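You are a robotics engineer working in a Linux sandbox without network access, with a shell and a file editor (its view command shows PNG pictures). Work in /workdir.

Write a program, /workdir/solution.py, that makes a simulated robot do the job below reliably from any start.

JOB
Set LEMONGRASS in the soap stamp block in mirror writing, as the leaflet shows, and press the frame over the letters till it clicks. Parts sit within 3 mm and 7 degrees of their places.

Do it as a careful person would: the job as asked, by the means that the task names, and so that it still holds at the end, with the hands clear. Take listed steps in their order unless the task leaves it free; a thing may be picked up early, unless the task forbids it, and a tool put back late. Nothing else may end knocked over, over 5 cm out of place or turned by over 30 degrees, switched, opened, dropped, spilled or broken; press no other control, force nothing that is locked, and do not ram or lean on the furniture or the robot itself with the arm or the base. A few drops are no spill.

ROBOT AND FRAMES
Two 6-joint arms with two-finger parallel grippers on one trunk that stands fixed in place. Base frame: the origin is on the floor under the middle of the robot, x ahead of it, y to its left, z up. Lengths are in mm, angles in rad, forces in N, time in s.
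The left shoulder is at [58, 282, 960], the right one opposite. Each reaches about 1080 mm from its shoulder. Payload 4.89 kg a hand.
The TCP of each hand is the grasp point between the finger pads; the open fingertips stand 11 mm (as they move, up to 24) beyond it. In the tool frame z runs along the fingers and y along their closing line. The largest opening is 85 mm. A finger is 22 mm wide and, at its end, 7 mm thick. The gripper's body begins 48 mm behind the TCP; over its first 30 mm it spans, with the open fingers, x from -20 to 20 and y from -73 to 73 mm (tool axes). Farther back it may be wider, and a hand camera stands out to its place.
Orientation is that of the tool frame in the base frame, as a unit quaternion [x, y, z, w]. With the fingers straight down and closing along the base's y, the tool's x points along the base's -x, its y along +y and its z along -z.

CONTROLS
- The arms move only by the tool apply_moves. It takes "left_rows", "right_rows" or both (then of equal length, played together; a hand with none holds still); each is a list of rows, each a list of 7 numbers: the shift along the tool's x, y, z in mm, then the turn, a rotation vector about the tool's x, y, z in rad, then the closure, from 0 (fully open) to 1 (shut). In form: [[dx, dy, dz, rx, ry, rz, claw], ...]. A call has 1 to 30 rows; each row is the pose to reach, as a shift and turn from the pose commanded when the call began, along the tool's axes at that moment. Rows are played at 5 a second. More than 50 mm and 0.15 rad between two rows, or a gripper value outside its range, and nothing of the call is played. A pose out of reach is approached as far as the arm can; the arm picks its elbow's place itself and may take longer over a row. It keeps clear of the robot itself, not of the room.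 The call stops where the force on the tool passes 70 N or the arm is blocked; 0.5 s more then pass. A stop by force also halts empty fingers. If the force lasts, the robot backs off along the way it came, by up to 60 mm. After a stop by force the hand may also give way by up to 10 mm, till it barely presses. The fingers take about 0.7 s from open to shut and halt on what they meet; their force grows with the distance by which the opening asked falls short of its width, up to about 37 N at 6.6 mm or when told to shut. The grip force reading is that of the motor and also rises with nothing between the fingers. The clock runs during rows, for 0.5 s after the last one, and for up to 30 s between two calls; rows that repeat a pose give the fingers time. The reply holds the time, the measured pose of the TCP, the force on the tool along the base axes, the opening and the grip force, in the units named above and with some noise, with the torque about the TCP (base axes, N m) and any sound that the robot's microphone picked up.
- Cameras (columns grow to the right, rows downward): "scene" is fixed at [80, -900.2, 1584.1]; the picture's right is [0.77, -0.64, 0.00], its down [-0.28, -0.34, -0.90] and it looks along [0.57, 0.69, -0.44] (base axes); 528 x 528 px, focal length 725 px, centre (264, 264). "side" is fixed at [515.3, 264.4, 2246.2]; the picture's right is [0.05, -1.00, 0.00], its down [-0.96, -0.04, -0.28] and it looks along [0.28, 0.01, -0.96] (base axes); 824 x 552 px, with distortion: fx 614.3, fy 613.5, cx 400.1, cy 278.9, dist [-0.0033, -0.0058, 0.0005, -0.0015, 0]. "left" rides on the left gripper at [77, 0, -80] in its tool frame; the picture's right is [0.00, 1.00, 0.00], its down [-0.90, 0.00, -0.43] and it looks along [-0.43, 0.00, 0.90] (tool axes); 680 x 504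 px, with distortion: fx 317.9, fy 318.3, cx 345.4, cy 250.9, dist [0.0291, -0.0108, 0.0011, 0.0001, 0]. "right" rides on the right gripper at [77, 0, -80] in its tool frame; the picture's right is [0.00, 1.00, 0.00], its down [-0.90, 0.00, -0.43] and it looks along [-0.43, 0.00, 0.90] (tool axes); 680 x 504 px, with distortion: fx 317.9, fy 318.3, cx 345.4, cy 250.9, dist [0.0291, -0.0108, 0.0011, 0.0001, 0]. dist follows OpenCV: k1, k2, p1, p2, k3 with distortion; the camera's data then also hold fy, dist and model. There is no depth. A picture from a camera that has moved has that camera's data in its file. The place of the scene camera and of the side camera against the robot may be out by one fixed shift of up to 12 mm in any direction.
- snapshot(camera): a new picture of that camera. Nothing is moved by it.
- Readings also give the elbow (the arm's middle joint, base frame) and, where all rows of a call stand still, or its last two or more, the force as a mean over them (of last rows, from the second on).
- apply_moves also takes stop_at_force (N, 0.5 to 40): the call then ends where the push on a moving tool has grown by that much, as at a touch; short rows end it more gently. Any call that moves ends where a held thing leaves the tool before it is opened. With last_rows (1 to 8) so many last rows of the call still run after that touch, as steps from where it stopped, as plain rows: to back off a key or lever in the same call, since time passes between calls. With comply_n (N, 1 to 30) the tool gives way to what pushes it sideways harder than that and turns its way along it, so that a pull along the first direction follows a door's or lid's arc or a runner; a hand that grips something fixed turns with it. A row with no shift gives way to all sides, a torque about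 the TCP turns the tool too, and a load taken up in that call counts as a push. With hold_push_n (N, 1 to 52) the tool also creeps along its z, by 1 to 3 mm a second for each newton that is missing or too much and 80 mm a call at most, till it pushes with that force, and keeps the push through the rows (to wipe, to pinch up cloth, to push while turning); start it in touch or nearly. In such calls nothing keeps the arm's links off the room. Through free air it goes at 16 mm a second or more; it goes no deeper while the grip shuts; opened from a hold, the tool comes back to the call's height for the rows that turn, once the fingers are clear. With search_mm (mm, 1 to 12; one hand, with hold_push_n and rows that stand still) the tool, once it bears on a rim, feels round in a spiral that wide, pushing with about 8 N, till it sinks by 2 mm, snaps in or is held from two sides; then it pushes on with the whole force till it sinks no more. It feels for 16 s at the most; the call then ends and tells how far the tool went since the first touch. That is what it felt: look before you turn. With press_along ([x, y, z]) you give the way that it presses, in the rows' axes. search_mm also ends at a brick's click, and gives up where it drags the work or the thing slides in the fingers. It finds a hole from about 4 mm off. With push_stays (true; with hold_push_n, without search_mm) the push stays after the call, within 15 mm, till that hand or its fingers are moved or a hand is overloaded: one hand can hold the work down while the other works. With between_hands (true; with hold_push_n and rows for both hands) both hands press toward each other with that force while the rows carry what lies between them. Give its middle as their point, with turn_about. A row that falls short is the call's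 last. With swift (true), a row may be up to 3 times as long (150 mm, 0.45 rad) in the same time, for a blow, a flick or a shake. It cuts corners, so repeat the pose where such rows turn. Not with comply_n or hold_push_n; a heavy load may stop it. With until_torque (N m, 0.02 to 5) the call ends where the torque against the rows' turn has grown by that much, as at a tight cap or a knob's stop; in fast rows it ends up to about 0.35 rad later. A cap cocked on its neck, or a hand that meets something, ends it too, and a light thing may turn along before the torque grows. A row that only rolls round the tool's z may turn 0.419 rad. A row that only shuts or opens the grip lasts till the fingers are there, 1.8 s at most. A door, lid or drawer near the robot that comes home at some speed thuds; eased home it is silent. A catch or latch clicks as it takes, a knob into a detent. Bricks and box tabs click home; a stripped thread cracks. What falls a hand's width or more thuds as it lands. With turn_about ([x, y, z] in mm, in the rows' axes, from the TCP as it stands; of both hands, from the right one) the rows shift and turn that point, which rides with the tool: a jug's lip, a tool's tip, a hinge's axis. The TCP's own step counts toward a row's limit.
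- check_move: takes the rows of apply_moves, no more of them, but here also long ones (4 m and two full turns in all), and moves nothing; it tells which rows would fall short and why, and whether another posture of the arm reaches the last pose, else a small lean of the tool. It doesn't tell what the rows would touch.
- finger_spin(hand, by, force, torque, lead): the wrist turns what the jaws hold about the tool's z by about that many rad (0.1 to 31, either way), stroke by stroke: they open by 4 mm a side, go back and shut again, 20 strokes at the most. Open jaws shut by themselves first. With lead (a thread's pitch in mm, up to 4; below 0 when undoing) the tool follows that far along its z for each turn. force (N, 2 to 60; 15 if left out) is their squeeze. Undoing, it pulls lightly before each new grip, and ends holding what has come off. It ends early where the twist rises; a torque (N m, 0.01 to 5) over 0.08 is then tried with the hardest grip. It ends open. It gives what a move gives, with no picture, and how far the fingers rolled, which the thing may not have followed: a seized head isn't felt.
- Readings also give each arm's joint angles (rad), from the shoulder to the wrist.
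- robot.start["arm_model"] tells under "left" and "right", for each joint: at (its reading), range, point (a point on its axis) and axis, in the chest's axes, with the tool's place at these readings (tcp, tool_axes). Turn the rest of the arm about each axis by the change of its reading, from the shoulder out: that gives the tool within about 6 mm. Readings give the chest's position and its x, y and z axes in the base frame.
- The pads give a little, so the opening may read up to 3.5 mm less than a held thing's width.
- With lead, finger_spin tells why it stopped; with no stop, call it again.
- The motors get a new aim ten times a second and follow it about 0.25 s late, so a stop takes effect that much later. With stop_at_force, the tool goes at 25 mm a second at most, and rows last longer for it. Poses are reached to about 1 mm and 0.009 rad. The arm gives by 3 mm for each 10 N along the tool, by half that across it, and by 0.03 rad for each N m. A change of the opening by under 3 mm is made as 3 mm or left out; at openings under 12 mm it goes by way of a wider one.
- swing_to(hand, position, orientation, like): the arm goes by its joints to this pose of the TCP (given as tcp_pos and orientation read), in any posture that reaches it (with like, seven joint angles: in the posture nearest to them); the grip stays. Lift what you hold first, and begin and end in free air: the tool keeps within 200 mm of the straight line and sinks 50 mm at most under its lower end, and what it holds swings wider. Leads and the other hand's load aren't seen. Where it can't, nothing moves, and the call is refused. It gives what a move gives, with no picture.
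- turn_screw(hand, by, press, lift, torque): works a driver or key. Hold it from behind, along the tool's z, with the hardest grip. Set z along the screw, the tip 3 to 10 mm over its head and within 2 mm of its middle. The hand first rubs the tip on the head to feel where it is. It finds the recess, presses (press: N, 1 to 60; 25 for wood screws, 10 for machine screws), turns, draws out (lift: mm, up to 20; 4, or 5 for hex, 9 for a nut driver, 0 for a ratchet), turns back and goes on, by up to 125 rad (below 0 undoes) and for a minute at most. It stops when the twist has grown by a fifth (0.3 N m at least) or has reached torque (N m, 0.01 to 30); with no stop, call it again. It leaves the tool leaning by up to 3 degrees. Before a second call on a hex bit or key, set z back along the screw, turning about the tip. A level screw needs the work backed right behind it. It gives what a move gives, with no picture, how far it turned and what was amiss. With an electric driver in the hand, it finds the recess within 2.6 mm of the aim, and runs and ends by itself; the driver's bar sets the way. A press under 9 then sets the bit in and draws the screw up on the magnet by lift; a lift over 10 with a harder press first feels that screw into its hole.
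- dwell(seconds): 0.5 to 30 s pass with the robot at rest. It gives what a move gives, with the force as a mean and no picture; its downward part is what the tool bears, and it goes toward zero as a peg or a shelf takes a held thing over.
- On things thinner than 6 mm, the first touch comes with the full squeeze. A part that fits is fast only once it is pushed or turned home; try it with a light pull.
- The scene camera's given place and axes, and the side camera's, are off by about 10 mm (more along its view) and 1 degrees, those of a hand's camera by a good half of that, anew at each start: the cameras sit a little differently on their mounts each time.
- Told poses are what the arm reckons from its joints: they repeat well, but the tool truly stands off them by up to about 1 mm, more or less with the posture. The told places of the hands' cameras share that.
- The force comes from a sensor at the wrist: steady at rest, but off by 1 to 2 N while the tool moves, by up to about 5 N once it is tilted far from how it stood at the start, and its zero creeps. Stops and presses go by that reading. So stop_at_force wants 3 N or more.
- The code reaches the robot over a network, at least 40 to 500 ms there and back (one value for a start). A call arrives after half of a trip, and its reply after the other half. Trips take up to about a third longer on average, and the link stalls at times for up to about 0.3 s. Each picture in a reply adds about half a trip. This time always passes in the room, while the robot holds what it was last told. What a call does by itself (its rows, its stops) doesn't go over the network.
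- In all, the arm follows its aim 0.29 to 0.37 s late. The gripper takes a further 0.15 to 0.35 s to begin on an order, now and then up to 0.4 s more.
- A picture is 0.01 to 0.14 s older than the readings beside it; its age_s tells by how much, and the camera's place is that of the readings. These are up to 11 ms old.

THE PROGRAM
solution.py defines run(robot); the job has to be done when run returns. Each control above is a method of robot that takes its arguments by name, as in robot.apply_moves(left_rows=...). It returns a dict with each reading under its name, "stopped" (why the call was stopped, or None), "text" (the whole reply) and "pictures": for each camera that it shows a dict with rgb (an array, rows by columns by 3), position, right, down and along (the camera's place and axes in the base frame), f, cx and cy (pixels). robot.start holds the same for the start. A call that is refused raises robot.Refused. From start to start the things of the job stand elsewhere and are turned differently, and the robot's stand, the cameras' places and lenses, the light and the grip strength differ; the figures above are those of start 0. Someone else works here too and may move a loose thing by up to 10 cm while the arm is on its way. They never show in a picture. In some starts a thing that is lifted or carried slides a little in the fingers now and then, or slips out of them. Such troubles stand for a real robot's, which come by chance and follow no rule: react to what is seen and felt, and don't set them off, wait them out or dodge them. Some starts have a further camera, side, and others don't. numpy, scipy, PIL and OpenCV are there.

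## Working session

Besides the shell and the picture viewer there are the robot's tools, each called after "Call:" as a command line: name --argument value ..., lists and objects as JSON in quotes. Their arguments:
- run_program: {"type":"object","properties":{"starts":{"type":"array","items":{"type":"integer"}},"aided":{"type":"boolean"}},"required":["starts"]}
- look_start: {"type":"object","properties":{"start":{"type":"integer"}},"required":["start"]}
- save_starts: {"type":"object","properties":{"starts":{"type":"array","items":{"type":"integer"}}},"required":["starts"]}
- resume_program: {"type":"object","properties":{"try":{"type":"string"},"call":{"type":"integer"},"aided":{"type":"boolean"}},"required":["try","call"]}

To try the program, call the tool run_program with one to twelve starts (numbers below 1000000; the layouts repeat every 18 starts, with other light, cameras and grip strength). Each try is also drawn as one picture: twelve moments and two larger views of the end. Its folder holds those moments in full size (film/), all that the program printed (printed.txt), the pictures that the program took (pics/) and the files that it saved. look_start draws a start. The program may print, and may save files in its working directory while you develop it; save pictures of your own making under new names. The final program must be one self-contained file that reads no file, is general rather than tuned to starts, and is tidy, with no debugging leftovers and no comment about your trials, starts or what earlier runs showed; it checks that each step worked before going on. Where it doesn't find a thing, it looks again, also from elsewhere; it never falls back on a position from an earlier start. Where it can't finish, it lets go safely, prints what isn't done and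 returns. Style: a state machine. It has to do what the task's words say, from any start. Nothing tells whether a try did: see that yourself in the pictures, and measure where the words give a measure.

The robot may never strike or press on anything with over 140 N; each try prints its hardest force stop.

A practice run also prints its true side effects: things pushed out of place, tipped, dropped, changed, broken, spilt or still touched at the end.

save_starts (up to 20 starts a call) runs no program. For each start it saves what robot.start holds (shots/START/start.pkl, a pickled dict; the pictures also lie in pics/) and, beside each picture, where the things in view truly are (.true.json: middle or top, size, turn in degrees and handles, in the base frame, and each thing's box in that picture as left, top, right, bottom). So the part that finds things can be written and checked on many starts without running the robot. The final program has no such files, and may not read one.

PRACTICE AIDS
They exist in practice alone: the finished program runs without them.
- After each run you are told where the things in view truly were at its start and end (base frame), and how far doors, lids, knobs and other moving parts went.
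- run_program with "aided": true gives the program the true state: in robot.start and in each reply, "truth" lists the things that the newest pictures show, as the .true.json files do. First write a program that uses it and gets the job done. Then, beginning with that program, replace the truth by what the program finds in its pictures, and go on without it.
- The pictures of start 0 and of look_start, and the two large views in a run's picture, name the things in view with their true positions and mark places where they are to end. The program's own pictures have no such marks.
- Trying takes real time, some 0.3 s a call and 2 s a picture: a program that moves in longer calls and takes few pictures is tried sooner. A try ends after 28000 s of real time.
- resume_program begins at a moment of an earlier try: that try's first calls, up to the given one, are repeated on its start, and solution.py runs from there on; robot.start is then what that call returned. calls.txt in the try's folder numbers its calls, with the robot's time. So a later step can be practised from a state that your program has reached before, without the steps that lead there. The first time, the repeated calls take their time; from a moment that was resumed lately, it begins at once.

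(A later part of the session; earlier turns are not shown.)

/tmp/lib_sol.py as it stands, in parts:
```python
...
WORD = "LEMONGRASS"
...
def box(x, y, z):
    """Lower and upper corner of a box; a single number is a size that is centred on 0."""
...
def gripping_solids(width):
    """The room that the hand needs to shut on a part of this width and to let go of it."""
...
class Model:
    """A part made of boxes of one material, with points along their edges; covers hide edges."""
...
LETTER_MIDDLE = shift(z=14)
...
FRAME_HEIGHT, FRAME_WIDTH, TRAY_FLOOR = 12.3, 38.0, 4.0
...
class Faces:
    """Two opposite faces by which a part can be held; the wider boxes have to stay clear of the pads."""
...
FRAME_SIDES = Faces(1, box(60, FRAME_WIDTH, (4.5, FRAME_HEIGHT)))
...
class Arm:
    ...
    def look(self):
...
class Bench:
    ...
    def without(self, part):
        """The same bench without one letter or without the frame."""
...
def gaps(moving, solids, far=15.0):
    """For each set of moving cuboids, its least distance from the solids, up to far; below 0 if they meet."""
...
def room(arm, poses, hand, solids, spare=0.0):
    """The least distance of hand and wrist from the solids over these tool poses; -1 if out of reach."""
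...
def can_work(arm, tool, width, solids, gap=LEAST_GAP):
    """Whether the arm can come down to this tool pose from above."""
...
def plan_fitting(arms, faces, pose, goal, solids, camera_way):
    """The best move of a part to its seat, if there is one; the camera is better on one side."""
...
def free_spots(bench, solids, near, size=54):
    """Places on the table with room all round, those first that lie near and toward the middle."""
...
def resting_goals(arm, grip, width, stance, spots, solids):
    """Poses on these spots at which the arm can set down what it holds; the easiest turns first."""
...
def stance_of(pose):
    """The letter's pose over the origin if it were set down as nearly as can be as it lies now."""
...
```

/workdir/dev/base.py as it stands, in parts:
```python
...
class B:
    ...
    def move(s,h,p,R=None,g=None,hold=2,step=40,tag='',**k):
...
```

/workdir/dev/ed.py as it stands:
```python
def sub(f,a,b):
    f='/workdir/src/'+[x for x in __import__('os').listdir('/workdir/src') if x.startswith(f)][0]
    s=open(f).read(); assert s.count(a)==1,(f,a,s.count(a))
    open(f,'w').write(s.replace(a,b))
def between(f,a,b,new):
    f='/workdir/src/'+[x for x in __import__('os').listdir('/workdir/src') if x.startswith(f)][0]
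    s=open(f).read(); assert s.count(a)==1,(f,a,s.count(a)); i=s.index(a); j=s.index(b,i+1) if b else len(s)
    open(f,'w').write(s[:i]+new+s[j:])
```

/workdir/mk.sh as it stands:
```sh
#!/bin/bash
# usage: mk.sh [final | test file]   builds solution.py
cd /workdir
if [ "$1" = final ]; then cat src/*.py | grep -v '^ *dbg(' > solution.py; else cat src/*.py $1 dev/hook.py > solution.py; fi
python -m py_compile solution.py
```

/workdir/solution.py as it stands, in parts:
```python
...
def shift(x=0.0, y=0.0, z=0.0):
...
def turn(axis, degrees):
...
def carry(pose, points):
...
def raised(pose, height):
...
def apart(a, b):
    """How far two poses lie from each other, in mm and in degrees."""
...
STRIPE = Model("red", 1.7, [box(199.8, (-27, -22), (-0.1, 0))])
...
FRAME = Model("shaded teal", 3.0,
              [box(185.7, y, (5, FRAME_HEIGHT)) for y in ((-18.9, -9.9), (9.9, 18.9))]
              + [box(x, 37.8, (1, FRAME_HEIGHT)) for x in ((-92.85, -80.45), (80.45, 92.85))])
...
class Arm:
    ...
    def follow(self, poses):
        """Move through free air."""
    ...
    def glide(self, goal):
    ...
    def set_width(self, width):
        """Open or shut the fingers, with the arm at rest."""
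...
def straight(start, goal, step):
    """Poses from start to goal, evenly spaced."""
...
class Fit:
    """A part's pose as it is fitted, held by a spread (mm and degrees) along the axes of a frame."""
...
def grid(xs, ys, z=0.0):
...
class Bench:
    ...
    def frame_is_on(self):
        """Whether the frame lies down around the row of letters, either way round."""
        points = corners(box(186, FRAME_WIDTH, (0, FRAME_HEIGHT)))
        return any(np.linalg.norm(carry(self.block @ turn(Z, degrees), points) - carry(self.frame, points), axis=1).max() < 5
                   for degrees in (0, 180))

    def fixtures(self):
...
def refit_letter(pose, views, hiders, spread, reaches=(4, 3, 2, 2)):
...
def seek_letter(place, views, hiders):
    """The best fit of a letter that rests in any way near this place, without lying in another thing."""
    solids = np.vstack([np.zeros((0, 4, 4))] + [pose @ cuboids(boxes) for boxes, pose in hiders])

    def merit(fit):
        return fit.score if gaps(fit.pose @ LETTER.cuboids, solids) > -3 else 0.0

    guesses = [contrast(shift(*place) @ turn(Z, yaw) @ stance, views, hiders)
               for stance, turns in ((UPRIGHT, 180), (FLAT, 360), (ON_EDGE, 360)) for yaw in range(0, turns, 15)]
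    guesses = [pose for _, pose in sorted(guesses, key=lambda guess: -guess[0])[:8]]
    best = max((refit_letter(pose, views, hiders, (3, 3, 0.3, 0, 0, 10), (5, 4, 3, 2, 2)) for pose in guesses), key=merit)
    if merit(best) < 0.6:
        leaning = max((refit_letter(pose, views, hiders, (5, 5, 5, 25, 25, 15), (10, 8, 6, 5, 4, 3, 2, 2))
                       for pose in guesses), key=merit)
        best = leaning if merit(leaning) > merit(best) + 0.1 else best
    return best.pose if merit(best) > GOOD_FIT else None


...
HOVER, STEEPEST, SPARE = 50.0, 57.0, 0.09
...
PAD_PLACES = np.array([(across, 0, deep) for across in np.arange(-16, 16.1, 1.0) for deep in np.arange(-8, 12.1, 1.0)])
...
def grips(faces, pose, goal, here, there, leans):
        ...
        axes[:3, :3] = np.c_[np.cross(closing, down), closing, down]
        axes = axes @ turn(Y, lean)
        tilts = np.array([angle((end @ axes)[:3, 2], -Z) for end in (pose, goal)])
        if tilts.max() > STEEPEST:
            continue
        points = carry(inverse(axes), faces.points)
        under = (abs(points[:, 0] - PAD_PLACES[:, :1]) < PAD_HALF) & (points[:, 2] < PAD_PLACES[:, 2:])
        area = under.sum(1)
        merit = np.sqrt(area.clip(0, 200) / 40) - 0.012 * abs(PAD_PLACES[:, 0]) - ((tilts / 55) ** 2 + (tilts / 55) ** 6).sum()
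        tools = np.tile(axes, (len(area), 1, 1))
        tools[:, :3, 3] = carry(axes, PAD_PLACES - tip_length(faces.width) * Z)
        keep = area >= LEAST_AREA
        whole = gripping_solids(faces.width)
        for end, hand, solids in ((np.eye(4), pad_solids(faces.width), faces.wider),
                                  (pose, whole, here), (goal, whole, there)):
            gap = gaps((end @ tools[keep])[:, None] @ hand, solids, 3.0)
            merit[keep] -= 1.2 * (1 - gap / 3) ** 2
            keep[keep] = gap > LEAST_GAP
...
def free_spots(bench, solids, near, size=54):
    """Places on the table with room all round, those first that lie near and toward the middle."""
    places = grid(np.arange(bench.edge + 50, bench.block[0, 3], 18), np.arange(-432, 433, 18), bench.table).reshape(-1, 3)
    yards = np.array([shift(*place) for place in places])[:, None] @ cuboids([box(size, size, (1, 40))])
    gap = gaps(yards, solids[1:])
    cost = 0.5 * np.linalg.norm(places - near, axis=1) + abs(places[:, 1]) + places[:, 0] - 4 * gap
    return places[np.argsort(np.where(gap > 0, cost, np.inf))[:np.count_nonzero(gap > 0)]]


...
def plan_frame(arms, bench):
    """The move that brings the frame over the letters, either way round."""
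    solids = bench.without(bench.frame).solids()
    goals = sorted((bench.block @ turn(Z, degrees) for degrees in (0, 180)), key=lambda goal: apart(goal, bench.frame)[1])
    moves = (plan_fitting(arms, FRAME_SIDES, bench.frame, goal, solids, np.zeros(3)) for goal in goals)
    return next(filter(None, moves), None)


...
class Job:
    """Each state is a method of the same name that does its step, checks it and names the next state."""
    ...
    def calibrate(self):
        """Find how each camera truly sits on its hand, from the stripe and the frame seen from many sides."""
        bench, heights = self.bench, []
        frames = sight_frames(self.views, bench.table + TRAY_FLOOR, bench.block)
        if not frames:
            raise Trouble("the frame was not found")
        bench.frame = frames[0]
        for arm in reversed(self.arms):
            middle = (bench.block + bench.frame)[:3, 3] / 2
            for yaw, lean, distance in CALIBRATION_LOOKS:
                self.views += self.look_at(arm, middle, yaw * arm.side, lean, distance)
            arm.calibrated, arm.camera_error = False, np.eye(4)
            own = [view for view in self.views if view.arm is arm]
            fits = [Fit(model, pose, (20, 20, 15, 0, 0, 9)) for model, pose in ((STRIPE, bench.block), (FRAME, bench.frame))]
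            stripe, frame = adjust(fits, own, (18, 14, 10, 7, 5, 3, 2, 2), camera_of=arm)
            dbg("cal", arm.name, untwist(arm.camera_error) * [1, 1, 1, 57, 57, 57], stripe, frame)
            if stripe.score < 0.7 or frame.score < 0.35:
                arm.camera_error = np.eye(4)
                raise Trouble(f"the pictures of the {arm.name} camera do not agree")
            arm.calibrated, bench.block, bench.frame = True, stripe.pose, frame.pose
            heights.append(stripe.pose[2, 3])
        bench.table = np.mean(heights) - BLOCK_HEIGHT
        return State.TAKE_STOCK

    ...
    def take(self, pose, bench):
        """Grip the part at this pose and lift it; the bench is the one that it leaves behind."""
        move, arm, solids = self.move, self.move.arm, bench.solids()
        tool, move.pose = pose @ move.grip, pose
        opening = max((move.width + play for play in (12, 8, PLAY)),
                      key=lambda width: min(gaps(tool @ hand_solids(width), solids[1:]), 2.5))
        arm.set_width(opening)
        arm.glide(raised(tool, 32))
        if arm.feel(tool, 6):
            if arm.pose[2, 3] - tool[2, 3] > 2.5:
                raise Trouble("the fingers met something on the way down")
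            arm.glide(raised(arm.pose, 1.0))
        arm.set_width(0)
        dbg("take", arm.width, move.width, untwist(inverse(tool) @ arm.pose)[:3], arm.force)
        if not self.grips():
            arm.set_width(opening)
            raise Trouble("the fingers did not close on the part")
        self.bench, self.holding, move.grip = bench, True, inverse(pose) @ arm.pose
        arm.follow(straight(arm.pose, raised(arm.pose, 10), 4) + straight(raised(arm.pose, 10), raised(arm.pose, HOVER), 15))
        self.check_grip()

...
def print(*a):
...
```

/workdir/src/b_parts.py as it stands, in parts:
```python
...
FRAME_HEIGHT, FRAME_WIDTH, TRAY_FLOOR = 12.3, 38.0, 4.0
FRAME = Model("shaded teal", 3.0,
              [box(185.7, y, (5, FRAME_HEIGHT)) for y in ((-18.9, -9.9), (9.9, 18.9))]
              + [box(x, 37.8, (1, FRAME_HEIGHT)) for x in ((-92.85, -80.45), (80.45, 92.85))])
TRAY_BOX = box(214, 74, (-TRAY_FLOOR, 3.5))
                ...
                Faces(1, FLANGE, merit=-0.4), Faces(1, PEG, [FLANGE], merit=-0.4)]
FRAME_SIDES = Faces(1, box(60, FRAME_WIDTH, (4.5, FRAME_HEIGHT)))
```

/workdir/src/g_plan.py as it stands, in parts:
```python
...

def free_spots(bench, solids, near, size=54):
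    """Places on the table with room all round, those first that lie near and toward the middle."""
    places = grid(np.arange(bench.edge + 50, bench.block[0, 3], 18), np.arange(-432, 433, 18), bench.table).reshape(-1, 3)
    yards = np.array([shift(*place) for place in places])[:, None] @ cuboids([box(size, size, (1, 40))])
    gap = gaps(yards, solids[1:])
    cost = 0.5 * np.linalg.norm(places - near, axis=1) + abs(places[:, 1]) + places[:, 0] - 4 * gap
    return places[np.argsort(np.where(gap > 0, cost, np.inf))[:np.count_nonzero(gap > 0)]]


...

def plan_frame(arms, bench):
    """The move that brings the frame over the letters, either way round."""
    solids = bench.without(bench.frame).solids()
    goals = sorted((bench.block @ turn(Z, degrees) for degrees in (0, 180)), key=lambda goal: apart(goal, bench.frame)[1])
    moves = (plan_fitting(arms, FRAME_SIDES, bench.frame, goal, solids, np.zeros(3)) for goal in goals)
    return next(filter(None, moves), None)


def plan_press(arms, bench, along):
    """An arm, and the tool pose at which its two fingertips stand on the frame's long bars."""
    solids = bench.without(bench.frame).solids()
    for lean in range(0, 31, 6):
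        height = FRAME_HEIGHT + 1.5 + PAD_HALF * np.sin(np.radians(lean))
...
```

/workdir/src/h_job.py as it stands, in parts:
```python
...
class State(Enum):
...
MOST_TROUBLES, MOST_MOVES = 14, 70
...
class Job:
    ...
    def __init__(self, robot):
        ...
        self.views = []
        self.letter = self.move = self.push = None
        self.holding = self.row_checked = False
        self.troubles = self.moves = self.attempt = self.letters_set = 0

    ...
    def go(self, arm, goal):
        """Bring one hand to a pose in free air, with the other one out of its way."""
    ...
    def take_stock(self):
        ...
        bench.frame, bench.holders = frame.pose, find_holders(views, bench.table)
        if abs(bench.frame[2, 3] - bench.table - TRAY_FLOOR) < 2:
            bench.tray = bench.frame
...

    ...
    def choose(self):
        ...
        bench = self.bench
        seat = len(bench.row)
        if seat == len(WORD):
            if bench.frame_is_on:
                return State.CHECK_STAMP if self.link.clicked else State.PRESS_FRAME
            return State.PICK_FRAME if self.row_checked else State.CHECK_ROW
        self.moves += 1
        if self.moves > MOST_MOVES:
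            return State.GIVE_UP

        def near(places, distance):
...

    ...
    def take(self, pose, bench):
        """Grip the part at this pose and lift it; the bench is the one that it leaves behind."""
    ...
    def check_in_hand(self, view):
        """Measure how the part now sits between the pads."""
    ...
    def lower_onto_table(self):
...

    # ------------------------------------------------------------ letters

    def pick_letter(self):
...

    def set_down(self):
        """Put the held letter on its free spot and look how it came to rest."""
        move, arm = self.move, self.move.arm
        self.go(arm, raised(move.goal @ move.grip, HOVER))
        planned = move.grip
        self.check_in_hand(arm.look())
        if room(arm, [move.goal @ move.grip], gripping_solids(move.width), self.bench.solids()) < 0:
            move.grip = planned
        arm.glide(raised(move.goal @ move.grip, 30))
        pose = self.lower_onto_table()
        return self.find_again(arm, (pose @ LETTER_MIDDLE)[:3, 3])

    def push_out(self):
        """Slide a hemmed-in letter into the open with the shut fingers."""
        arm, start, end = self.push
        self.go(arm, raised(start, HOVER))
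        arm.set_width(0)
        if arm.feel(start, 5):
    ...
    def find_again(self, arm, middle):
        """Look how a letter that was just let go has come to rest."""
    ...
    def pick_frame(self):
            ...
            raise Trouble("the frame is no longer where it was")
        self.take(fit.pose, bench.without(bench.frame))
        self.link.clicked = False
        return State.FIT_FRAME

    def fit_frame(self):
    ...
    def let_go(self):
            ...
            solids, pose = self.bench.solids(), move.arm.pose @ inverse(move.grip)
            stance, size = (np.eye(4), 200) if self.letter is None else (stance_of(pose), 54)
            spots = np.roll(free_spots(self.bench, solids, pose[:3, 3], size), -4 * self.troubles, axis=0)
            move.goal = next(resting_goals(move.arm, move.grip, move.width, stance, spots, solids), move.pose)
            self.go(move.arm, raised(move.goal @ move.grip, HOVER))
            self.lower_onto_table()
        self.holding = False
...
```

View /workdir/v/a.png

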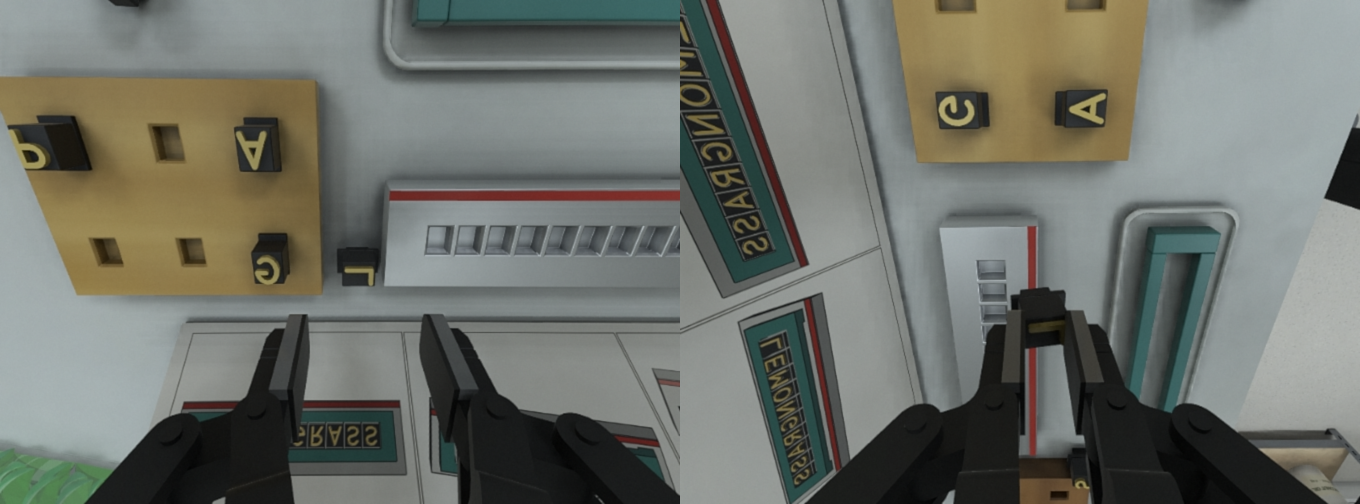

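```bash
cd /workdir/dev && python - <<'E'
from ed import *
sub('e','''        return any(np.linalg.norm(carry(self.block @ turn(Z, degrees), points) - carry(self.frame, points), axis=1).max() < 5
                   for degrees in (0, 180))
''','''        misses = (carry(self.block @ turn(Z, degrees), points) - carry(self.frame, points) for degrees in (0, 180))
        return any(np.linalg.norm(miss, axis=1).max() < 5 for miss in misses)
''')
sub('f','''    best = max((refit_letter(pose, views, hiders, (3, 3, 0.3, 0, 0, 10), (5, 4, 3, 2, 2)) for pose in guesses), key=merit)
''','''    best = max((refit_letter(pose, views, hiders, (3, 3, 0.3, 0, 0, 10), (5, 4, 3, 2, 2))
                for pose in guesses), key=merit)
''')
sub('g','''        merit = np.sqrt(area.clip(0, 200) / 40) - 0.012 * abs(PAD_PLACES[:, 0]) - ((tilts / 55) ** 2 + (tilts / 55) ** 6).sum()
''','''        strain = ((tilts / 55) ** 2 + (tilts / 55) ** 6).sum()
        merit = np.sqrt(area.clip(0, 200) / 40) - 0.012 * abs(PAD_PLACES[:, 0]) - strain
''')
sub('g','''    places = grid(np.arange(bench.edge + 50, bench.block[0, 3], 18), np.arange(-432, 433, 18), bench.table).reshape(-1, 3)
''','''    xs, ys = np.arange(bench.edge + 50, bench.block[0, 3], 18), np.arange(-432, 433, 18)
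    places = grid(xs, ys, bench.table).reshape(-1, 3)
''')
sub('g','''    goals = sorted((bench.block @ turn(Z, degrees) for degrees in (0, 180)), key=lambda goal: apart(goal, bench.frame)[1])
''','''    goals = [bench.block @ turn(Z, degrees) for degrees in (0, 180)]
    goals.sort(key=lambda goal: apart(goal, bench.frame)[1])
''')
sub('h','''            fits = [Fit(model, pose, (20, 20, 15, 0, 0, 9)) for model, pose in ((STRIPE, bench.block), (FRAME, bench.frame))]
''','''            fits = [Fit(model, pose, (20, 20, 15, 0, 0, 9))
                    for model, pose in ((STRIPE, bench.block), (FRAME, bench.frame))]
''')
sub('h','''        arm.follow(straight(arm.pose, raised(arm.pose, 10), 4) + straight(raised(arm.pose, 10), raised(arm.pose, HOVER), 15))
''','''        clear = raised(arm.pose, 10)
        arm.follow(straight(arm.pose, clear, 4) + straight(clear, raised(arm.pose, HOVER), 15))
''')
E
cat > t_drop.py <<'E'


import random as _rnd
_aim=Job.aim
def _aim2(self, seat, stand_off):
    if self.letter is None and not getattr(self,'_dropped',False):
        self._dropped=True
        arm=self.move.arm
        path=straight(arm.pose, self.bench.block @ shift(*stand_off) @ seat @ self.move.grip, 5)
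        k=_rnd.SystemRandom().randrange(len(path)//5,len(path)+1)
        arm.glide(path[k-1])
        print('DROP',k,len(path))
        arm.set_width(46); arm.set_width(0)
    return _aim(self, seat, stand_off)
Job.aim=_aim2
E
cd .. && ./mk.sh dev/t_drop.py && tail -50 solution.py | head -20
```

```text
    Job(robot).run()


import random as _rnd
_aim=Job.aim
def _aim2(self, seat, stand_off):
    if self.letter is None and not getattr(self,'_dropped',False):
        self._dropped=True
        arm=self.move.arm
        path=straight(arm.pose, self.bench.block @ shift(*stand_off) @ seat @ self.move.grip, 5)
        k=_rnd.SystemRandom().randrange(len(path)//5,len(path)+1)
        arm.glide(path[k-1])
        print('DROP',k,len(path))
        arm.set_width(46); arm.set_width(0)
    return _aim(self, seat, stand_off)
Job.aim=_aim2


# ---- development hook: records all calls
import pickle as _pk, time as _tm, builtins as _bi
```

Call:
run_program --starts '[1007,1016,1017,1019,1024,1027]'

```text
start 1007: the program ran to its end; ended at 1848 s after 781 calls; force stops 0; side effects: none; picture: runs/018_start1007/film.png
truly, at the start (base frame, mm): soap stamp block middle [770.0, -55.0, 910.0], turned -91.0 degrees; letter l middle [747.0, -251.0, 924.0], turned -92.0 degrees; letter e middle [808.0, 165.0, 924.0], turned 90.0 degrees; letter m middle [752.0, 120.0, 924.0], turned -90.0 degrees; letter o middle [808.0, 120.0, 924.0], turned -90.0 degrees; letter n middle [802.0, -298.0, 924.0], turned -92.0 degrees; letter g middle [805.0, -208.0, 924.0], turned 88.0 degrees; letter r middle [752.0, 210.0, 924.0], turned -90.0 degrees; letter a middle [749.0, -206.0, 924.0], turned -92.0 degrees; letter s middle [752.0, 165.0, 924.0], turned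 -90.0 degrees; letter s middle [803.0, -253.0, 924.0], turned -92.0 degrees; stamp frame middle [666.0, -50.0, 910.0], turned -98.0 degrees; narrow white tray middle [666.0, -50.0, 903.0], turned -98.0 degrees; letter p middle [746.0, -296.0, 924.0], turned -92.0 degrees; beige letter holder middle [775.0, -252.0, 909.0], turned -92.0 degrees; brown letter holder middle [780.0, 165.0, 909.0], turned -90.0 degrees
truly, at the end (base frame, mm): soap stamp block middle [770.0, -55.0, 910.0], turned -91.0 degrees; letter l middle [769.0, -126.0, 927.0], turned -91.0 degrees; letter e middle [769.0, -110.0, 926.0], turned -91.0 degrees; letter m middle [770.0, -95.0, 927.0], turned -91.0 degrees; letter o middle [769.0, -79.0, 927.0], turned -91.0 degrees; letter n middle [770.0, -62.0, 927.0], turned -92.0 degrees; letter g middle [771.0, -47.0, 927.0], turned -91.0 degrees; letter r middle [771.0, -31.0, 927.0], turned -91.0 degrees; letter a middle [771.0, -15.0, 927.0], turned -91.0 degrees; letter s middle [772.0, 17.0, 927.0], turned -92.0 degrees; letter s middle [771.0, 2.0, 927.0], turned -91.0 degrees; stamp frame middle [711.0, -50.0, 911.0], turned -98.0 degrees
[265] DROP 15 22
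[269] FIT_FRAME: the part has slipped from the fingers
[319] PICK_FRAME: the hands cannot bring the frame to the block
[369] PICK_FRAME: the hands cannot bring the frame to the block
[429] PICK_FRAME: the hands cannot bring the frame to the block
[478] PICK_FRAME: the hands cannot bring the frame to the block
[528] PICK_FRAME: the hands cannot bring the frame to the block
[578] PICK_FRAME: the hands cannot bring the frame to the block
[627] PICK_FRAME: the hands cannot bring the frame to the block
[676] PICK_FRAME: the hands cannot bring the frame to the block
[726] PICK_FRAME: the hands cannot bring the frame to the block
[776] PICK_FRAME: the hands cannot bring the frame to the block
[776] Not done: 10 of 10 letters are set, and the frame is not pressed home.
cpu 116 pics 263

start 1016: the program ran to its end; ended at 884 s after 394 calls; force stops 0; side effects: none; picture: runs/018_start1016/film.png
truly, at the start (base frame, mm): soap stamp block middle [677.0, 28.0, 910.0], turned -91.0 degrees; letter l middle [729.0, -310.0, 907.0], turned -108.0 degrees; letter e middle [708.0, 215.0, 924.0], turned 90.0 degrees; letter m middle [652.0, 170.0, 924.0], turned -90.0 degrees; letter o middle [708.0, 170.0, 924.0], turned -90.0 degrees; letter n middle [703.0, -238.0, 924.0], turned -85.0 degrees; letter g middle [695.0, -149.0, 924.0], turned 95.0 degrees; letter r middle [652.0, 260.0, 924.0], turned -90.0 degrees; letter a middle [640.0, -154.0, 924.0], turned -85.0 degrees; letter s middle [652.0, 215.0, 924.0], turned -90.0 degrees; letter s middle [699.0, -194.0, 924.0], turned -85.0 degrees; stamp frame middle [565.0, 43.0, 910.0], turned -85.0 degrees; narrow white tray middle [565.0, 43.0, 903.0], turned -85.0 degrees; letter p middle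 [648.0, -243.0, 924.0], turned -85.0 degrees; beige letter holder middle [672.0, -196.0, 909.0], turned -85.0 degrees; letter t middle [708.0, 260.0, 924.0], turned -90.0 degrees
truly, at the end (base frame, mm): soap stamp block middle [677.0, 28.0, 910.0], turned -91.0 degrees; letter l middle [676.0, -44.0, 926.0], turned -91.0 degrees; letter e middle [676.0, -28.0, 926.0], turned -91.0 degrees; letter m middle [676.0, -12.0, 926.0], turned -91.0 degrees; letter o middle [676.0, 4.0, 926.0], turned -91.0 degrees; letter n middle [677.0, 20.0, 926.0], turned -91.0 degrees; letter g middle [677.0, 36.0, 926.0], turned -91.0 degrees; letter r middle [677.0, 52.0, 926.0], turned -90.0 degrees; letter a middle [677.0, 68.0, 926.0], turned -90.0 degrees; letter s middle [678.0, 84.0, 926.0], turned -91.0 degrees; letter s middle [678.0, 100.0, 926.0], turned -91.0 degrees; stamp frame middle [677.0, 28.0, 927.0], turned -91.0 degrees; letter p middle [648.0, -243.0, 924.0], turned -85.0 degrees
[310] DROP 4 24
[314] FIT_FRAME: the part has slipped from the fingers
[394] Done: LEMONGRASS is set and the frame has clicked home.
cpu 32 pics 99

start 1017: the program ran to its end; ended at 1720 s after 844 calls; force stops 0; side effects: none; picture: runs/018_start1017/film.png
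truly, at the start (base frame, mm): soap stamp block middle [749.0, -85.0, 910.0], turned -87.0 degrees; letter l middle [692.0, -281.0, 924.0], turned -90.0 degrees; letter e middle [758.0, 115.0, 924.0], turned 90.0 degrees; letter m middle [674.0, 225.0, 907.0], turned -132.0 degrees; letter o middle [758.0, 70.0, 924.0], turned -90.0 degrees; letter n middle [818.0, -352.0, 907.0], turned 43.0 degrees; letter g middle [748.0, -236.0, 924.0], turned 90.0 degrees; letter r middle [777.0, 228.0, 907.0], turned -109.0 degrees; letter a middle [692.0, -236.0, 924.0], turned -90.0 degrees; letter s middle [702.0, 115.0, 924.0], turned -90.0 degrees; letter s middle [748.0, -281.0, 924.0], turned -90.0 degrees; stamp frame middle [617.0, -29.0, 910.0], turned -90.0 degrees; letter p middle [692.0, -326.0, 924.0], turned -90.0 degrees; narrow white tray middle [617.0, -29.0, 903.0], turned -90.0 degrees; beige letter holder middle [720.0, -281.0, 909.0], turned -90.0 degrees; letter t middle [758.0, 160.0, 924.0], turned -90.0 degrees
truly, at the end (base frame, mm): soap stamp block middle [749.0, -85.0, 910.0], turned -87.0 degrees; letter l middle [752.0, -157.0, 927.0], turned -87.0 degrees; letter e middle [752.0, -141.0, 927.0], turned -88.0 degrees; letter m middle [751.0, -125.0, 927.0], turned -87.0 degrees; letter o middle [749.0, -109.0, 926.0], turned -87.0 degrees; letter n middle [749.0, -93.0, 927.0], turned 93.0 degrees; letter g middle [748.0, -77.0, 927.0], turned -87.0 degrees; letter r middle [748.0, -61.0, 927.0], turned -87.0 degrees; letter a middle [747.0, -45.0, 927.0], turned -87.0 degrees; letter s middle [746.0, -29.0, 927.0], turned -87.0 degrees; letter s middle [745.0, -13.0, 927.0], turned -87.0 degrees; stamp frame middle [690.0, -62.0,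 906.0], turned -90.0 degrees; letter p middle [692.0, -326.0, 924.0], turned -90.0 degrees
[135] SET_DOWN: the left arm did not get where it was sent: stopped in row 19 (left hand): the held thing left the tool; the commanded pose is now the measured one
[440] DROP 17 29
[444] FIT_FRAME: the part has slipped from the fingers
[488] PICK_FRAME: the hands cannot bring the frame to the block
[532] PICK_FRAME: the hands cannot bring the frame to the block
[577] PICK_FRAME: the hands cannot bring the frame to the block
[621] PICK_FRAME: the hands cannot bring the frame to the block
[665] PICK_FRAME: the hands cannot bring the frame to the block
[710] PICK_FRAME: the hands cannot bring the frame to the block
[753] PICK_FRAME: the hands cannot bring the frame to the block
[796] PICK_FRAME: the hands cannot bring the frame to the block
[840] PICK_FRAME: the hands cannot bring the frame to the block
[840] Not done: 10 of 10 letters are set, and the frame is not pressed home.
cpu 101 pics 266

start 1019: the program ran to its end; ended at 1072 s after 531 calls; force stops 0; side effects: none; picture: runs/018_start1019/film.png
truly, at the start (base frame, mm): soap stamp block middle [850.0, 10.0, 910.0], turned -90.0 degrees; letter l middle [802.0, -195.0, 924.0], turned -90.0 degrees; letter e middle [797.0, 136.0, 914.0], turned -90.0 degrees; letter m middle [765.0, 137.0, 914.0], turned 74.0 degrees; letter o middle [728.0, 222.0, 907.0], turned 121.0 degrees; letter n middle [805.0, -91.0, 907.0], turned 37.0 degrees; letter g middle [858.0, -150.0, 924.0], turned 90.0 degrees; letter r middle [802.0, 260.0, 924.0], turned -90.0 degrees; letter a middle [814.0, -315.0, 907.0], turned -129.0 degrees; letter s middle [802.0, 215.0, 924.0], turned -90.0 degrees; letter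 s middle [855.0, -109.0, 911.0], turned 36.0 degrees; stamp frame middle [718.0, -12.0, 910.0], turned -91.0 degrees; narrow white tray middle [718.0, -12.0, 903.0], turned -91.0 degrees; brown letter holder middle [830.0, 215.0, 909.0], turned -90.0 degrees; letter t middle [858.0, 260.0, 924.0], turned -90.0 degrees; letter p middle [802.0, -240.0, 924.0], turned -90.0 degrees
truly, at the end (base frame, mm): soap stamp block middle [850.0, 10.0, 910.0], turned -90.0 degrees; letter l middle [849.0, -62.0, 926.0], turned -90.0 degrees; letter e middle [850.0, -46.0, 926.0], turned -90.0 degrees; letter m middle [850.0, -30.0, 926.0], turned -90.0 degrees; letter o middle [850.0, -14.0, 926.0], turned 90.0 degrees; letter n middle [850.0, 2.0, 926.0], turned -90.0 degrees; letter g middle [850.0, 18.0, 926.0], turned -90.0 degrees; letter r middle [849.0, 34.0, 926.0], turned -90.0 degrees; letter a middle [850.0, 50.0, 926.0], turned -90.0 degrees; letter s middle [850.0, 66.0, 926.0], turned -90.0 degrees; letter s middle [850.0, 82.0, 926.0], turned -90.0 degrees; stamp frame middle [850.0, 10.0, 927.0], turned -90.0 degrees
[447] DROP 7 27
[451] FIT_FRAME: the part has slipped from the fingers
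[531] Done: LEMONGRASS is set and the frame has clicked home.
cpu 50 pics 127

start 1024: the program ran to its end; ended at 1143 s after 519 calls; force stops 0; side effects: none; picture: runs/018_start1024/film.png
truly, at the start (base frame, mm): soap stamp block middle [788.0, -38.0, 910.0], turned -89.0 degrees; letter l middle [738.0, -236.0, 924.0], turned -93.0 degrees; letter e middle [775.0, 158.0, 924.0], turned 91.0 degrees; letter m middle [720.0, 112.0, 924.0], turned -89.0 degrees; letter o middle [776.0, 113.0, 924.0], turned -89.0 degrees; letter n middle [860.0, -292.0, 911.0], turned 79.0 degrees; letter g middle [797.0, -194.0, 924.0], turned 87.0 degrees; letter r middle [717.0, 202.0, 924.0], turned -89.0 degrees; letter a middle [824.0, -320.0, 914.0], turned -96.0 degrees; letter s middle [719.0, 157.0, 924.0], turned -89.0 degrees; letter s middle [739.0, -354.0, 907.0], turned 29.0 degrees; stamp frame middle [705.0, -44.0, 910.0], turned -89.0 degrees; letter t middle [773.0, 203.0, 924.0], turned -89.0 degrees; brown letter holder middle [747.0, 157.0, 909.0], turned -89.0 degrees; narrow white tray middle [705.0, -44.0, 903.0], turned -89.0 degrees; letter p middle [736.0, -281.0, 924.0], turned -93.0 degrees
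truly, at the end (base frame, mm): soap stamp block middle [788.0, -38.0, 910.0], turned -89.0 degrees; letter l middle [790.0, -110.0, 926.0], turned -89.0 degrees; letter e middle [789.0, -94.0, 926.0], turned -89.0 degrees; letter m middle [789.0, -78.0, 926.0], turned -89.0 degrees; letter o middle [789.0, -62.0, 926.0], turned -88.0 degrees; letter n middle [788.0, -46.0, 926.0], turned -89.0 degrees; letter g middle [788.0, -30.0, 926.0], turned -89.0 degrees; letter r middle [788.0, -15.0, 926.0], turned -89.0 degrees; letter a middle [788.0, 2.0, 926.0], turned -89.0 degrees; letter s middle [787.0, 18.0, 926.0], turned -89.0 degrees; letter s middle [787.0, 33.0, 926.0], turned -89.0 degrees; stamp frame middle [788.0, -38.0, 927.0], turned -89.0 degrees
[314] PICK_LETTER: the fingers did not close on the part
[427] DROP 13 18
[431] FIT_FRAME: the part has slipped from the fingers
[519] Done: LEMONGRASS is set and the frame has clicked home.
cpu 45 pics 136

start 1027: the program ran to its end; ended at 1179 s after 511 calls; force stops 0; side effects: none; picture: runs/018_start1027/film.png
truly, at the start (base frame, mm): soap stamp block middle [784.0, -49.0, 910.0], turned -99.0 degrees; letter l middle [748.0, -240.0, 924.0], turned -91.0 degrees; letter e middle [679.0, 183.0, 907.0], turned -33.0 degrees; letter m middle [752.0, 120.0, 924.0], turned -90.0 degrees; letter o middle [808.0, 120.0, 924.0], turned -90.0 degrees; letter n middle [803.0, -286.0, 924.0], turned -91.0 degrees; letter g middle [805.0, -196.0, 924.0], turned 89.0 degrees; letter r middle [722.0, 287.0, 907.0], turned -35.0 degrees; letter a middle [784.0, -354.0, 907.0], turned -23.0 degrees; letter s middle [752.0, 165.0, 924.0], turned -90.0 degrees; letter s middle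 [804.0, -241.0, 924.0], turned -91.0 degrees; stamp frame middle [664.0, -16.0, 910.0], turned -89.0 degrees; narrow white tray middle [664.0, -16.0, 903.0], turned -89.0 degrees; brown letter holder middle [780.0, 165.0, 909.0], turned -90.0 degrees; letter t middle [808.0, 210.0, 924.0], turned -90.0 degrees; letter p middle [747.0, -285.0, 924.0], turned -91.0 degrees
truly, at the end (base frame, mm): soap stamp block middle [784.0, -49.0, 910.0], turned -99.0 degrees; letter l middle [773.0, -120.0, 926.0], turned -99.0 degrees; letter e middle [775.0, -104.0, 926.0], turned -99.0 degrees; letter m middle [778.0, -88.0, 926.0], turned -99.0 degrees; letter o middle [780.0, -73.0, 926.0], turned -99.0 degrees; letter n middle [782.0, -57.0, 926.0], turned -99.0 degrees; letter g middle [785.0, -41.0, 926.0], turned -100.0 degrees; letter r middle [788.0, -25.0, 926.0], turned -99.0 degrees; letter a middle [791.0, -9.0, 926.0], turned -100.0 degrees; letter s middle [796.0, 23.0, 926.0], turned -99.0 degrees; letter s middle [793.0, 7.0, 926.0], turned -100.0 degrees; stamp frame middle [784.0, -49.0, 927.0], turned -99.0 degrees
[272] PICK_LETTER: the letter is no longer where it was
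[425] DROP 13 26
[429] FIT_FRAME: the part has slipped from the fingers
[511] Done: LEMONGRASS is set and the frame has clicked home.
cpu 43 pics 133
```

```bash
cd /workdir && grep "find frame" runs/018_start1007/debug.txt | head -4;  grep "find frame" runs/018_start1017/debug.txt | sed -n 3,5p; cd dev; R=190 python q6.py 018_start1007 270 319 711 -50 911 && cp ../v/a.png ../v/b.png && R=190 python q6.py 018_start1017 445 488 690 -62 906 && python - <<'E'
import cv2,numpy as np
cv2.imwrite('/workdir/v/a.png',np.vstack([cv2.imread('/workdir/v/b.png'),cv2.imread('/workdir/v/a.png')]))
E
```

```text
[50] find frame <0.71 n1649 -0.2 -0.1 3.3 0.0 0.0 -0.0> <0.70 n1648 0.0 -0.2 -0.5 0.3 0.0 0.1>
[313] find frame <0.49 n1706 1.5 0.4 -0.9 0.0 0.0 0.4> <0.75 n1689 -0.6 1.4 -3.6 2.2 13.7 0.4>
[363] find frame <0.52 n1785 -0.7 -1.0 1.6 -0.0 -0.0 -0.4> <0.61 n1708 -1.6 -0.3 -0.4 2.2 14.5 0.0>
[412] find frame <0.47 n1730 1.4 -0.9 -0.8 -0.0 0.0 0.4> <0.71 n1772 -2.9 -0.6 0.8 2.2 14.4 -0.4>
[488] find frame <0.79 n1637 0.2 0.3 0.3 -0.0 -0.0 0.0> <0.80 n1692 0.2 0.4 0.4 0.0 -0.2 0.0>
[532] find frame <0.74 n1612 0.8 0.3 -0.4 0.0 0.0 -0.1> <0.75 n1672 0.7 0.2 -0.4 0.0 0.4 -0.1>
[577] find frame <0.76 n1581 0.5 -0.1 -0.4 0.0 -0.0 -0.1> <0.76 n1587 0.6 -0.1 -0.4 0.0 -0.5 -0.1>
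```

View /workdir/v/a.png

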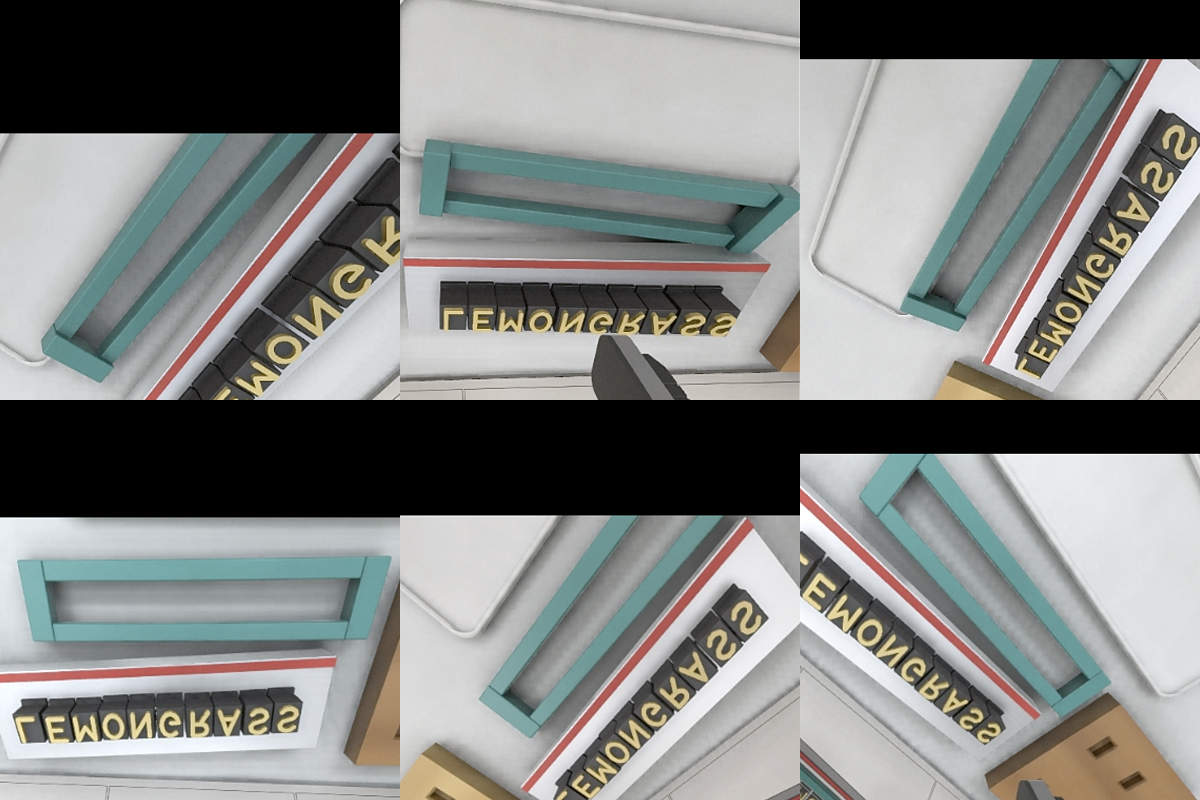

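```bash
cd /workdir/dev && python - <<'E'
from ed import *
sub('b','''FRAME_SIDES = Faces(1, box(60, FRAME_WIDTH, (4.5, FRAME_HEIGHT)))
''','''FRAME_SIDES = Faces(1, box(60, FRAME_WIDTH, (4.5, FRAME_HEIGHT)))
FRAME_BARS = [Faces(1, box(60, y, (6.5, FRAME_HEIGHT))) for y in LONG_BARS]


''')
sub('b','''FRAME = Model("shaded teal", 3.0,
              [box(185.7, y, (5, FRAME_HEIGHT)) for y in ((-18.9, -9.9), (9.9, 18.9))]
''','''LONG_BARS = (-18.9, -9.9), (9.9, 18.9)
FRAME = Model("shaded teal", 3.0,
              [box(185.7, y, (5, FRAME_HEIGHT)) for y in LONG_BARS]
''')
sub('g','def free_spots(bench, solids, near, size=54):','def free_spots(bench, solids, near, size=(54, 54)):')
sub('g','box(size, size, (1, 40))','box(*size, (1, 40))')
between('g','def plan_frame(arms, bench):','def plan_press','''def either_way(place, pose):
    """A place for the frame both ways round, the lesser turn from this pose first."""
    return sorted((place @ turn(Z, degrees) for degrees in (0, 180)), key=lambda goal: apart(goal, pose)[1])


def frame_rests(bench, solids, pose):
    """Poses at which the frame can be laid down: in its tray, or else on the table."""
    places = [shift(*spot) @ turn(Z, 90) for spot in free_spots(bench, solids, pose[:3, 3], (80, 210))[:40:4]]
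    if bench.tray is not None and gaps(raised(bench.tray, 4) @ FRAME.cuboids, solids) > 0:
        places.insert(0, bench.tray)
    return [goal for place in places for goal in either_way(place, pose)]


def plan_frame(arms, bench):
    """The move that brings the frame over the letters; if it is hemmed in, by one bar to where it has room."""
    pose, solids = bench.frame, bench.without(bench.frame).solids()
    options = [(FRAME_SIDES, goal) for goal in either_way(bench.block, pose)]
    options += [(bar, goal) for goal in frame_rests(bench, solids, pose) for bar in FRAME_BARS
                if apart(goal, pose)[0] > 15]
    moves = (plan_fitting(arms, faces, pose, goal, solids, np.zeros(3)) for faces, goal in options)
    return next(filter(None, moves), None)


''')
sub('h','self.holding = self.row_checked = False','self.holding = self.row_checked = self.frame_lifted = False')
sub('h','if abs(bench.frame[2, 3] - bench.table - TRAY_FLOOR) < 2:','if not self.frame_lifted and abs(bench.frame[2, 3] - bench.table - TRAY_FLOOR) < 2:')
sub('h','''        seat = len(bench.row)
        if seat == len(WORD):
''','''        seat = len(bench.row)
        self.moves += 1
        if self.moves > MOST_MOVES:
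            return State.GIVE_UP
        if seat == len(WORD):
''')
sub('h','''State.CHECK_ROW
        self.moves += 1
        if self.moves > MOST_MOVES:
            return State.GIVE_UP
''','''State.CHECK_ROW
''')
between('h','    def set_down(self):','    def push_out','')
sub('h','''    # ------------------------------------------------------------ letters
''','''    def set_down(self):
        """Put the held part on its free spot, from where it is looked at and taken anew."""
        move, arm = self.move, self.move.arm
        self.go(arm, raised(move.goal @ move.grip, HOVER))
        planned = move.grip
        self.check_in_hand(arm.look())
        if room(arm, [move.goal @ move.grip], gripping_solids(move.width), self.bench.solids()) < 0:
            move.grip = planned
        arm.glide(raised(move.goal @ move.grip, 30))
        pose = self.lower_onto_table()
        if self.model is FRAME:
            self.bench.frame = pose
            return State.CHOOSE
        return self.find_again(arm, (pose @ LETTER_MIDDLE)[:3, 3])

    # ------------------------------------------------------------ letters
''')
sub('h','''        self.take(fit.pose, bench.without(bench.frame))
        self.link.clicked = False
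        return State.FIT_FRAME
''','''        self.frame_lifted = True
        self.take(fit.pose, bench.without(bench.frame))
        self.link.clicked = False
        return State.FIT_FRAME if apart(move.goal, bench.block)[0] < 1 else State.SET_DOWN
''')
between('h','            stance, size = (np.eye(4), 200)','            self.go(move.arm, raised(move.goal @ move.grip, HOVER))\n            self.lower','''            if self.model is FRAME:
                goals = (goal for goal in frame_rests(self.bench, solids, pose)
                         if can_work(move.arm, goal @ move.grip, move.width, solids))
            else:
                spots = np.roll(free_spots(self.bench, solids, pose[:3, 3]), -4 * self.troubles, axis=0)
                goals = resting_goals(move.arm, move.grip, move.width, stance_of(pose), spots, solids)
            move.goal = next(goals, move.pose)
''')
E
cat s10.py; cat q9.py; ls *.pkl; cat ../src/*.py | grep -n -B4 -A2 "^# -----" | grep -v "^--" | cut -c1-70 | awk 'NR<=0'
```

```text
# plan the whole job offline
from util import *
import time
S=lib();from lib_sol import *
for s in sys.argv[1:]:
    B,am,ch=pickle.load(open(f'/workdir/dev/bench{s}.pkl','rb'))
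    link=Link(types.SimpleNamespace(start={'arm_model':am,'chest position':ch}));arms=[Arm(link,n) for n in('left','right')]
    print('== start',s);k=0;t0=time.time();stuck=set()
    while k<10:
        known=[l for l in B.letters if l.name==WORD[k] and not l.seated]
        cand=[(l,k) for l in known] or [(l,None) for l in B.letters if l.name is None]
        for l,seat in cand:
            m=plan_letter(arms,B,l,seat)
            if m: break
        else:
            l=cand[0][0];t1=time.time();P=plan_push(arms,B,l)
            if P: w=(P[2]-P[1])[:3,3];print('  PUSH',l.true,P[0].name,w,P[1][:3,3],round(angle(P[1][:3,2],-Z)),time.time()-t1);l.pose=shift(*w-3*unit(w))@l.pose;continue
            print('  STUCK',l.true,l.middle.round(),round(angle(l.pose[:3,2],Z)));l.pose=shift(B.edge+50,-400,B.table);l.name=l.true;continue
        so=B.without(l).solids();a,b=m.pose@m.grip,m.goal@m.grip
        seated=np.allclose(m.goal,B.block@socket(k))
        rt=route(m.arm,raised(a,HOVER),raised(b,HOVER),np.vstack([hand_solids(m.width),inverse(m.grip)@LETTER.cuboids]),so)
        tl=angle(a[:3,2],-Z),angle(b[:3,2],-Z);G=gripping_solids(m.width)
        if '-v' in os.environ.get('V','') or not seated or max(tl)>1 or rt is None or (b[:3,0]@B.block[:3,0])>0: print(f"  {l.true} {'seat' if seated else 'stage'} {m.arm.name[0]} t{angle(l.pose[:3,2],Z):.0f}>{angle(m.goal[:3,2],Z):.0f} w{m.width:.1f} lean {tl[0]:.0f}/{tl[1]:.0f} gap {room(m.arm,[a],G,so):.1f}/{room(m.arm,[b],G,so):.1f} from {l.middle[:2].round()} to {m.goal[:2,3].round()} tip {(m.grip@shift(z=tip_length(m.width)))[:3,3].round()} cam{b[:3,0]@B.block[:3,0]:.0f} route {rt and len(rt)}")
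        l.pose=m.goal
        if is_upright(l.pose): l.name=l.true
        if seated: l.seated=True;k+=1;B.letters.remove(l);B.letters.append(l)
    m=plan_frame(arms,B);print('  frame',m and (m.arm.name,(m.grip@shift(z=tip_length(m.width)))[:3,3].round(),round(angle(m.grip[:3,2],-Z))),'time',round(time.time()-t0))
# random placements of a loose letter: can it be handled?
from util import *
import time,multiprocessing as mp
S=lib();from lib_sol import *
def one(seed):
    rng=np.random.default_rng(seed);s=[6,11,12,3,15,14][seed%6]
    B,am,ch=pickle.load(open(f'/workdir/dev/bench{s}.pkl','rb'))
    link=Link(types.SimpleNamespace(start={'arm_model':am,'chest position':ch}));arms=[Arm(link,n) for n in('left','right')]
    B.letters=[l for l in B.letters if l.in_holder];k=rng.integers(0,10)
    B.letters+=[Letter(B.block@socket(i),WORD[i],seated=True) for i in range(k)];so=B.solids()
    while True:
        p=np.array([rng.uniform(B.edge+20,B.block[0,3]+90),rng.uniform(-380,380),0]);p[2]=B.support(p[None])[0]
        if abs(p[2]-B.table-3.5-4)<1: p[2]=B.table+4
        st=rng.integers(0,3);pose=shift(*p)@turn(Z,rng.uniform(0,360))@[UPRIGHT,FLAT,ON_EDGE][st]
        g=gaps(raised(pose,4)@LETTER.cuboids,so[1:])
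        if 0<g<12 or (p[2]>B.table+1 and g>0): break
    l=Letter(pose,WORD[k] if st==0 else None);B.letters.append(l);hist=[]
    for it in range(6):
        m=plan_letter(arms,B,l,k if l.name else None)
        if m:
            l.pose=m.goal;hist.append('m')
            if np.allclose(m.goal,B.block@socket(k)): return 1,''.join(hist)
            if is_upright(l.pose): l.name=WORD[k]
        else:
            P=plan_push(arms,B,l)
            if not P: break
            w=(P[2]-P[1])[:3,3];l.pose=shift(*w-3*unit(w))@l.pose;hist.append('p')
    return 0,(seed,s,int(k),int(st),p.round(),round(g,1),''.join(hist),carry(inverse(B.block),p).round(),carry(inverse(B.leaflet),p)[1].round())
if __name__=='__main__':
    import collections
    R=mp.Pool(os.cpu_count()).map(one,range(int(sys.argv[1])))
    print(collections.Counter(r[1] for r in R if r[0]))
    for r in R:
        if not r[0]: print(*r[1])
bench0.pkl
bench11.pkl
bench12.pkl
bench14.pkl
bench15.pkl
bench3.pkl
bench6.pkl
par8.pkl
```

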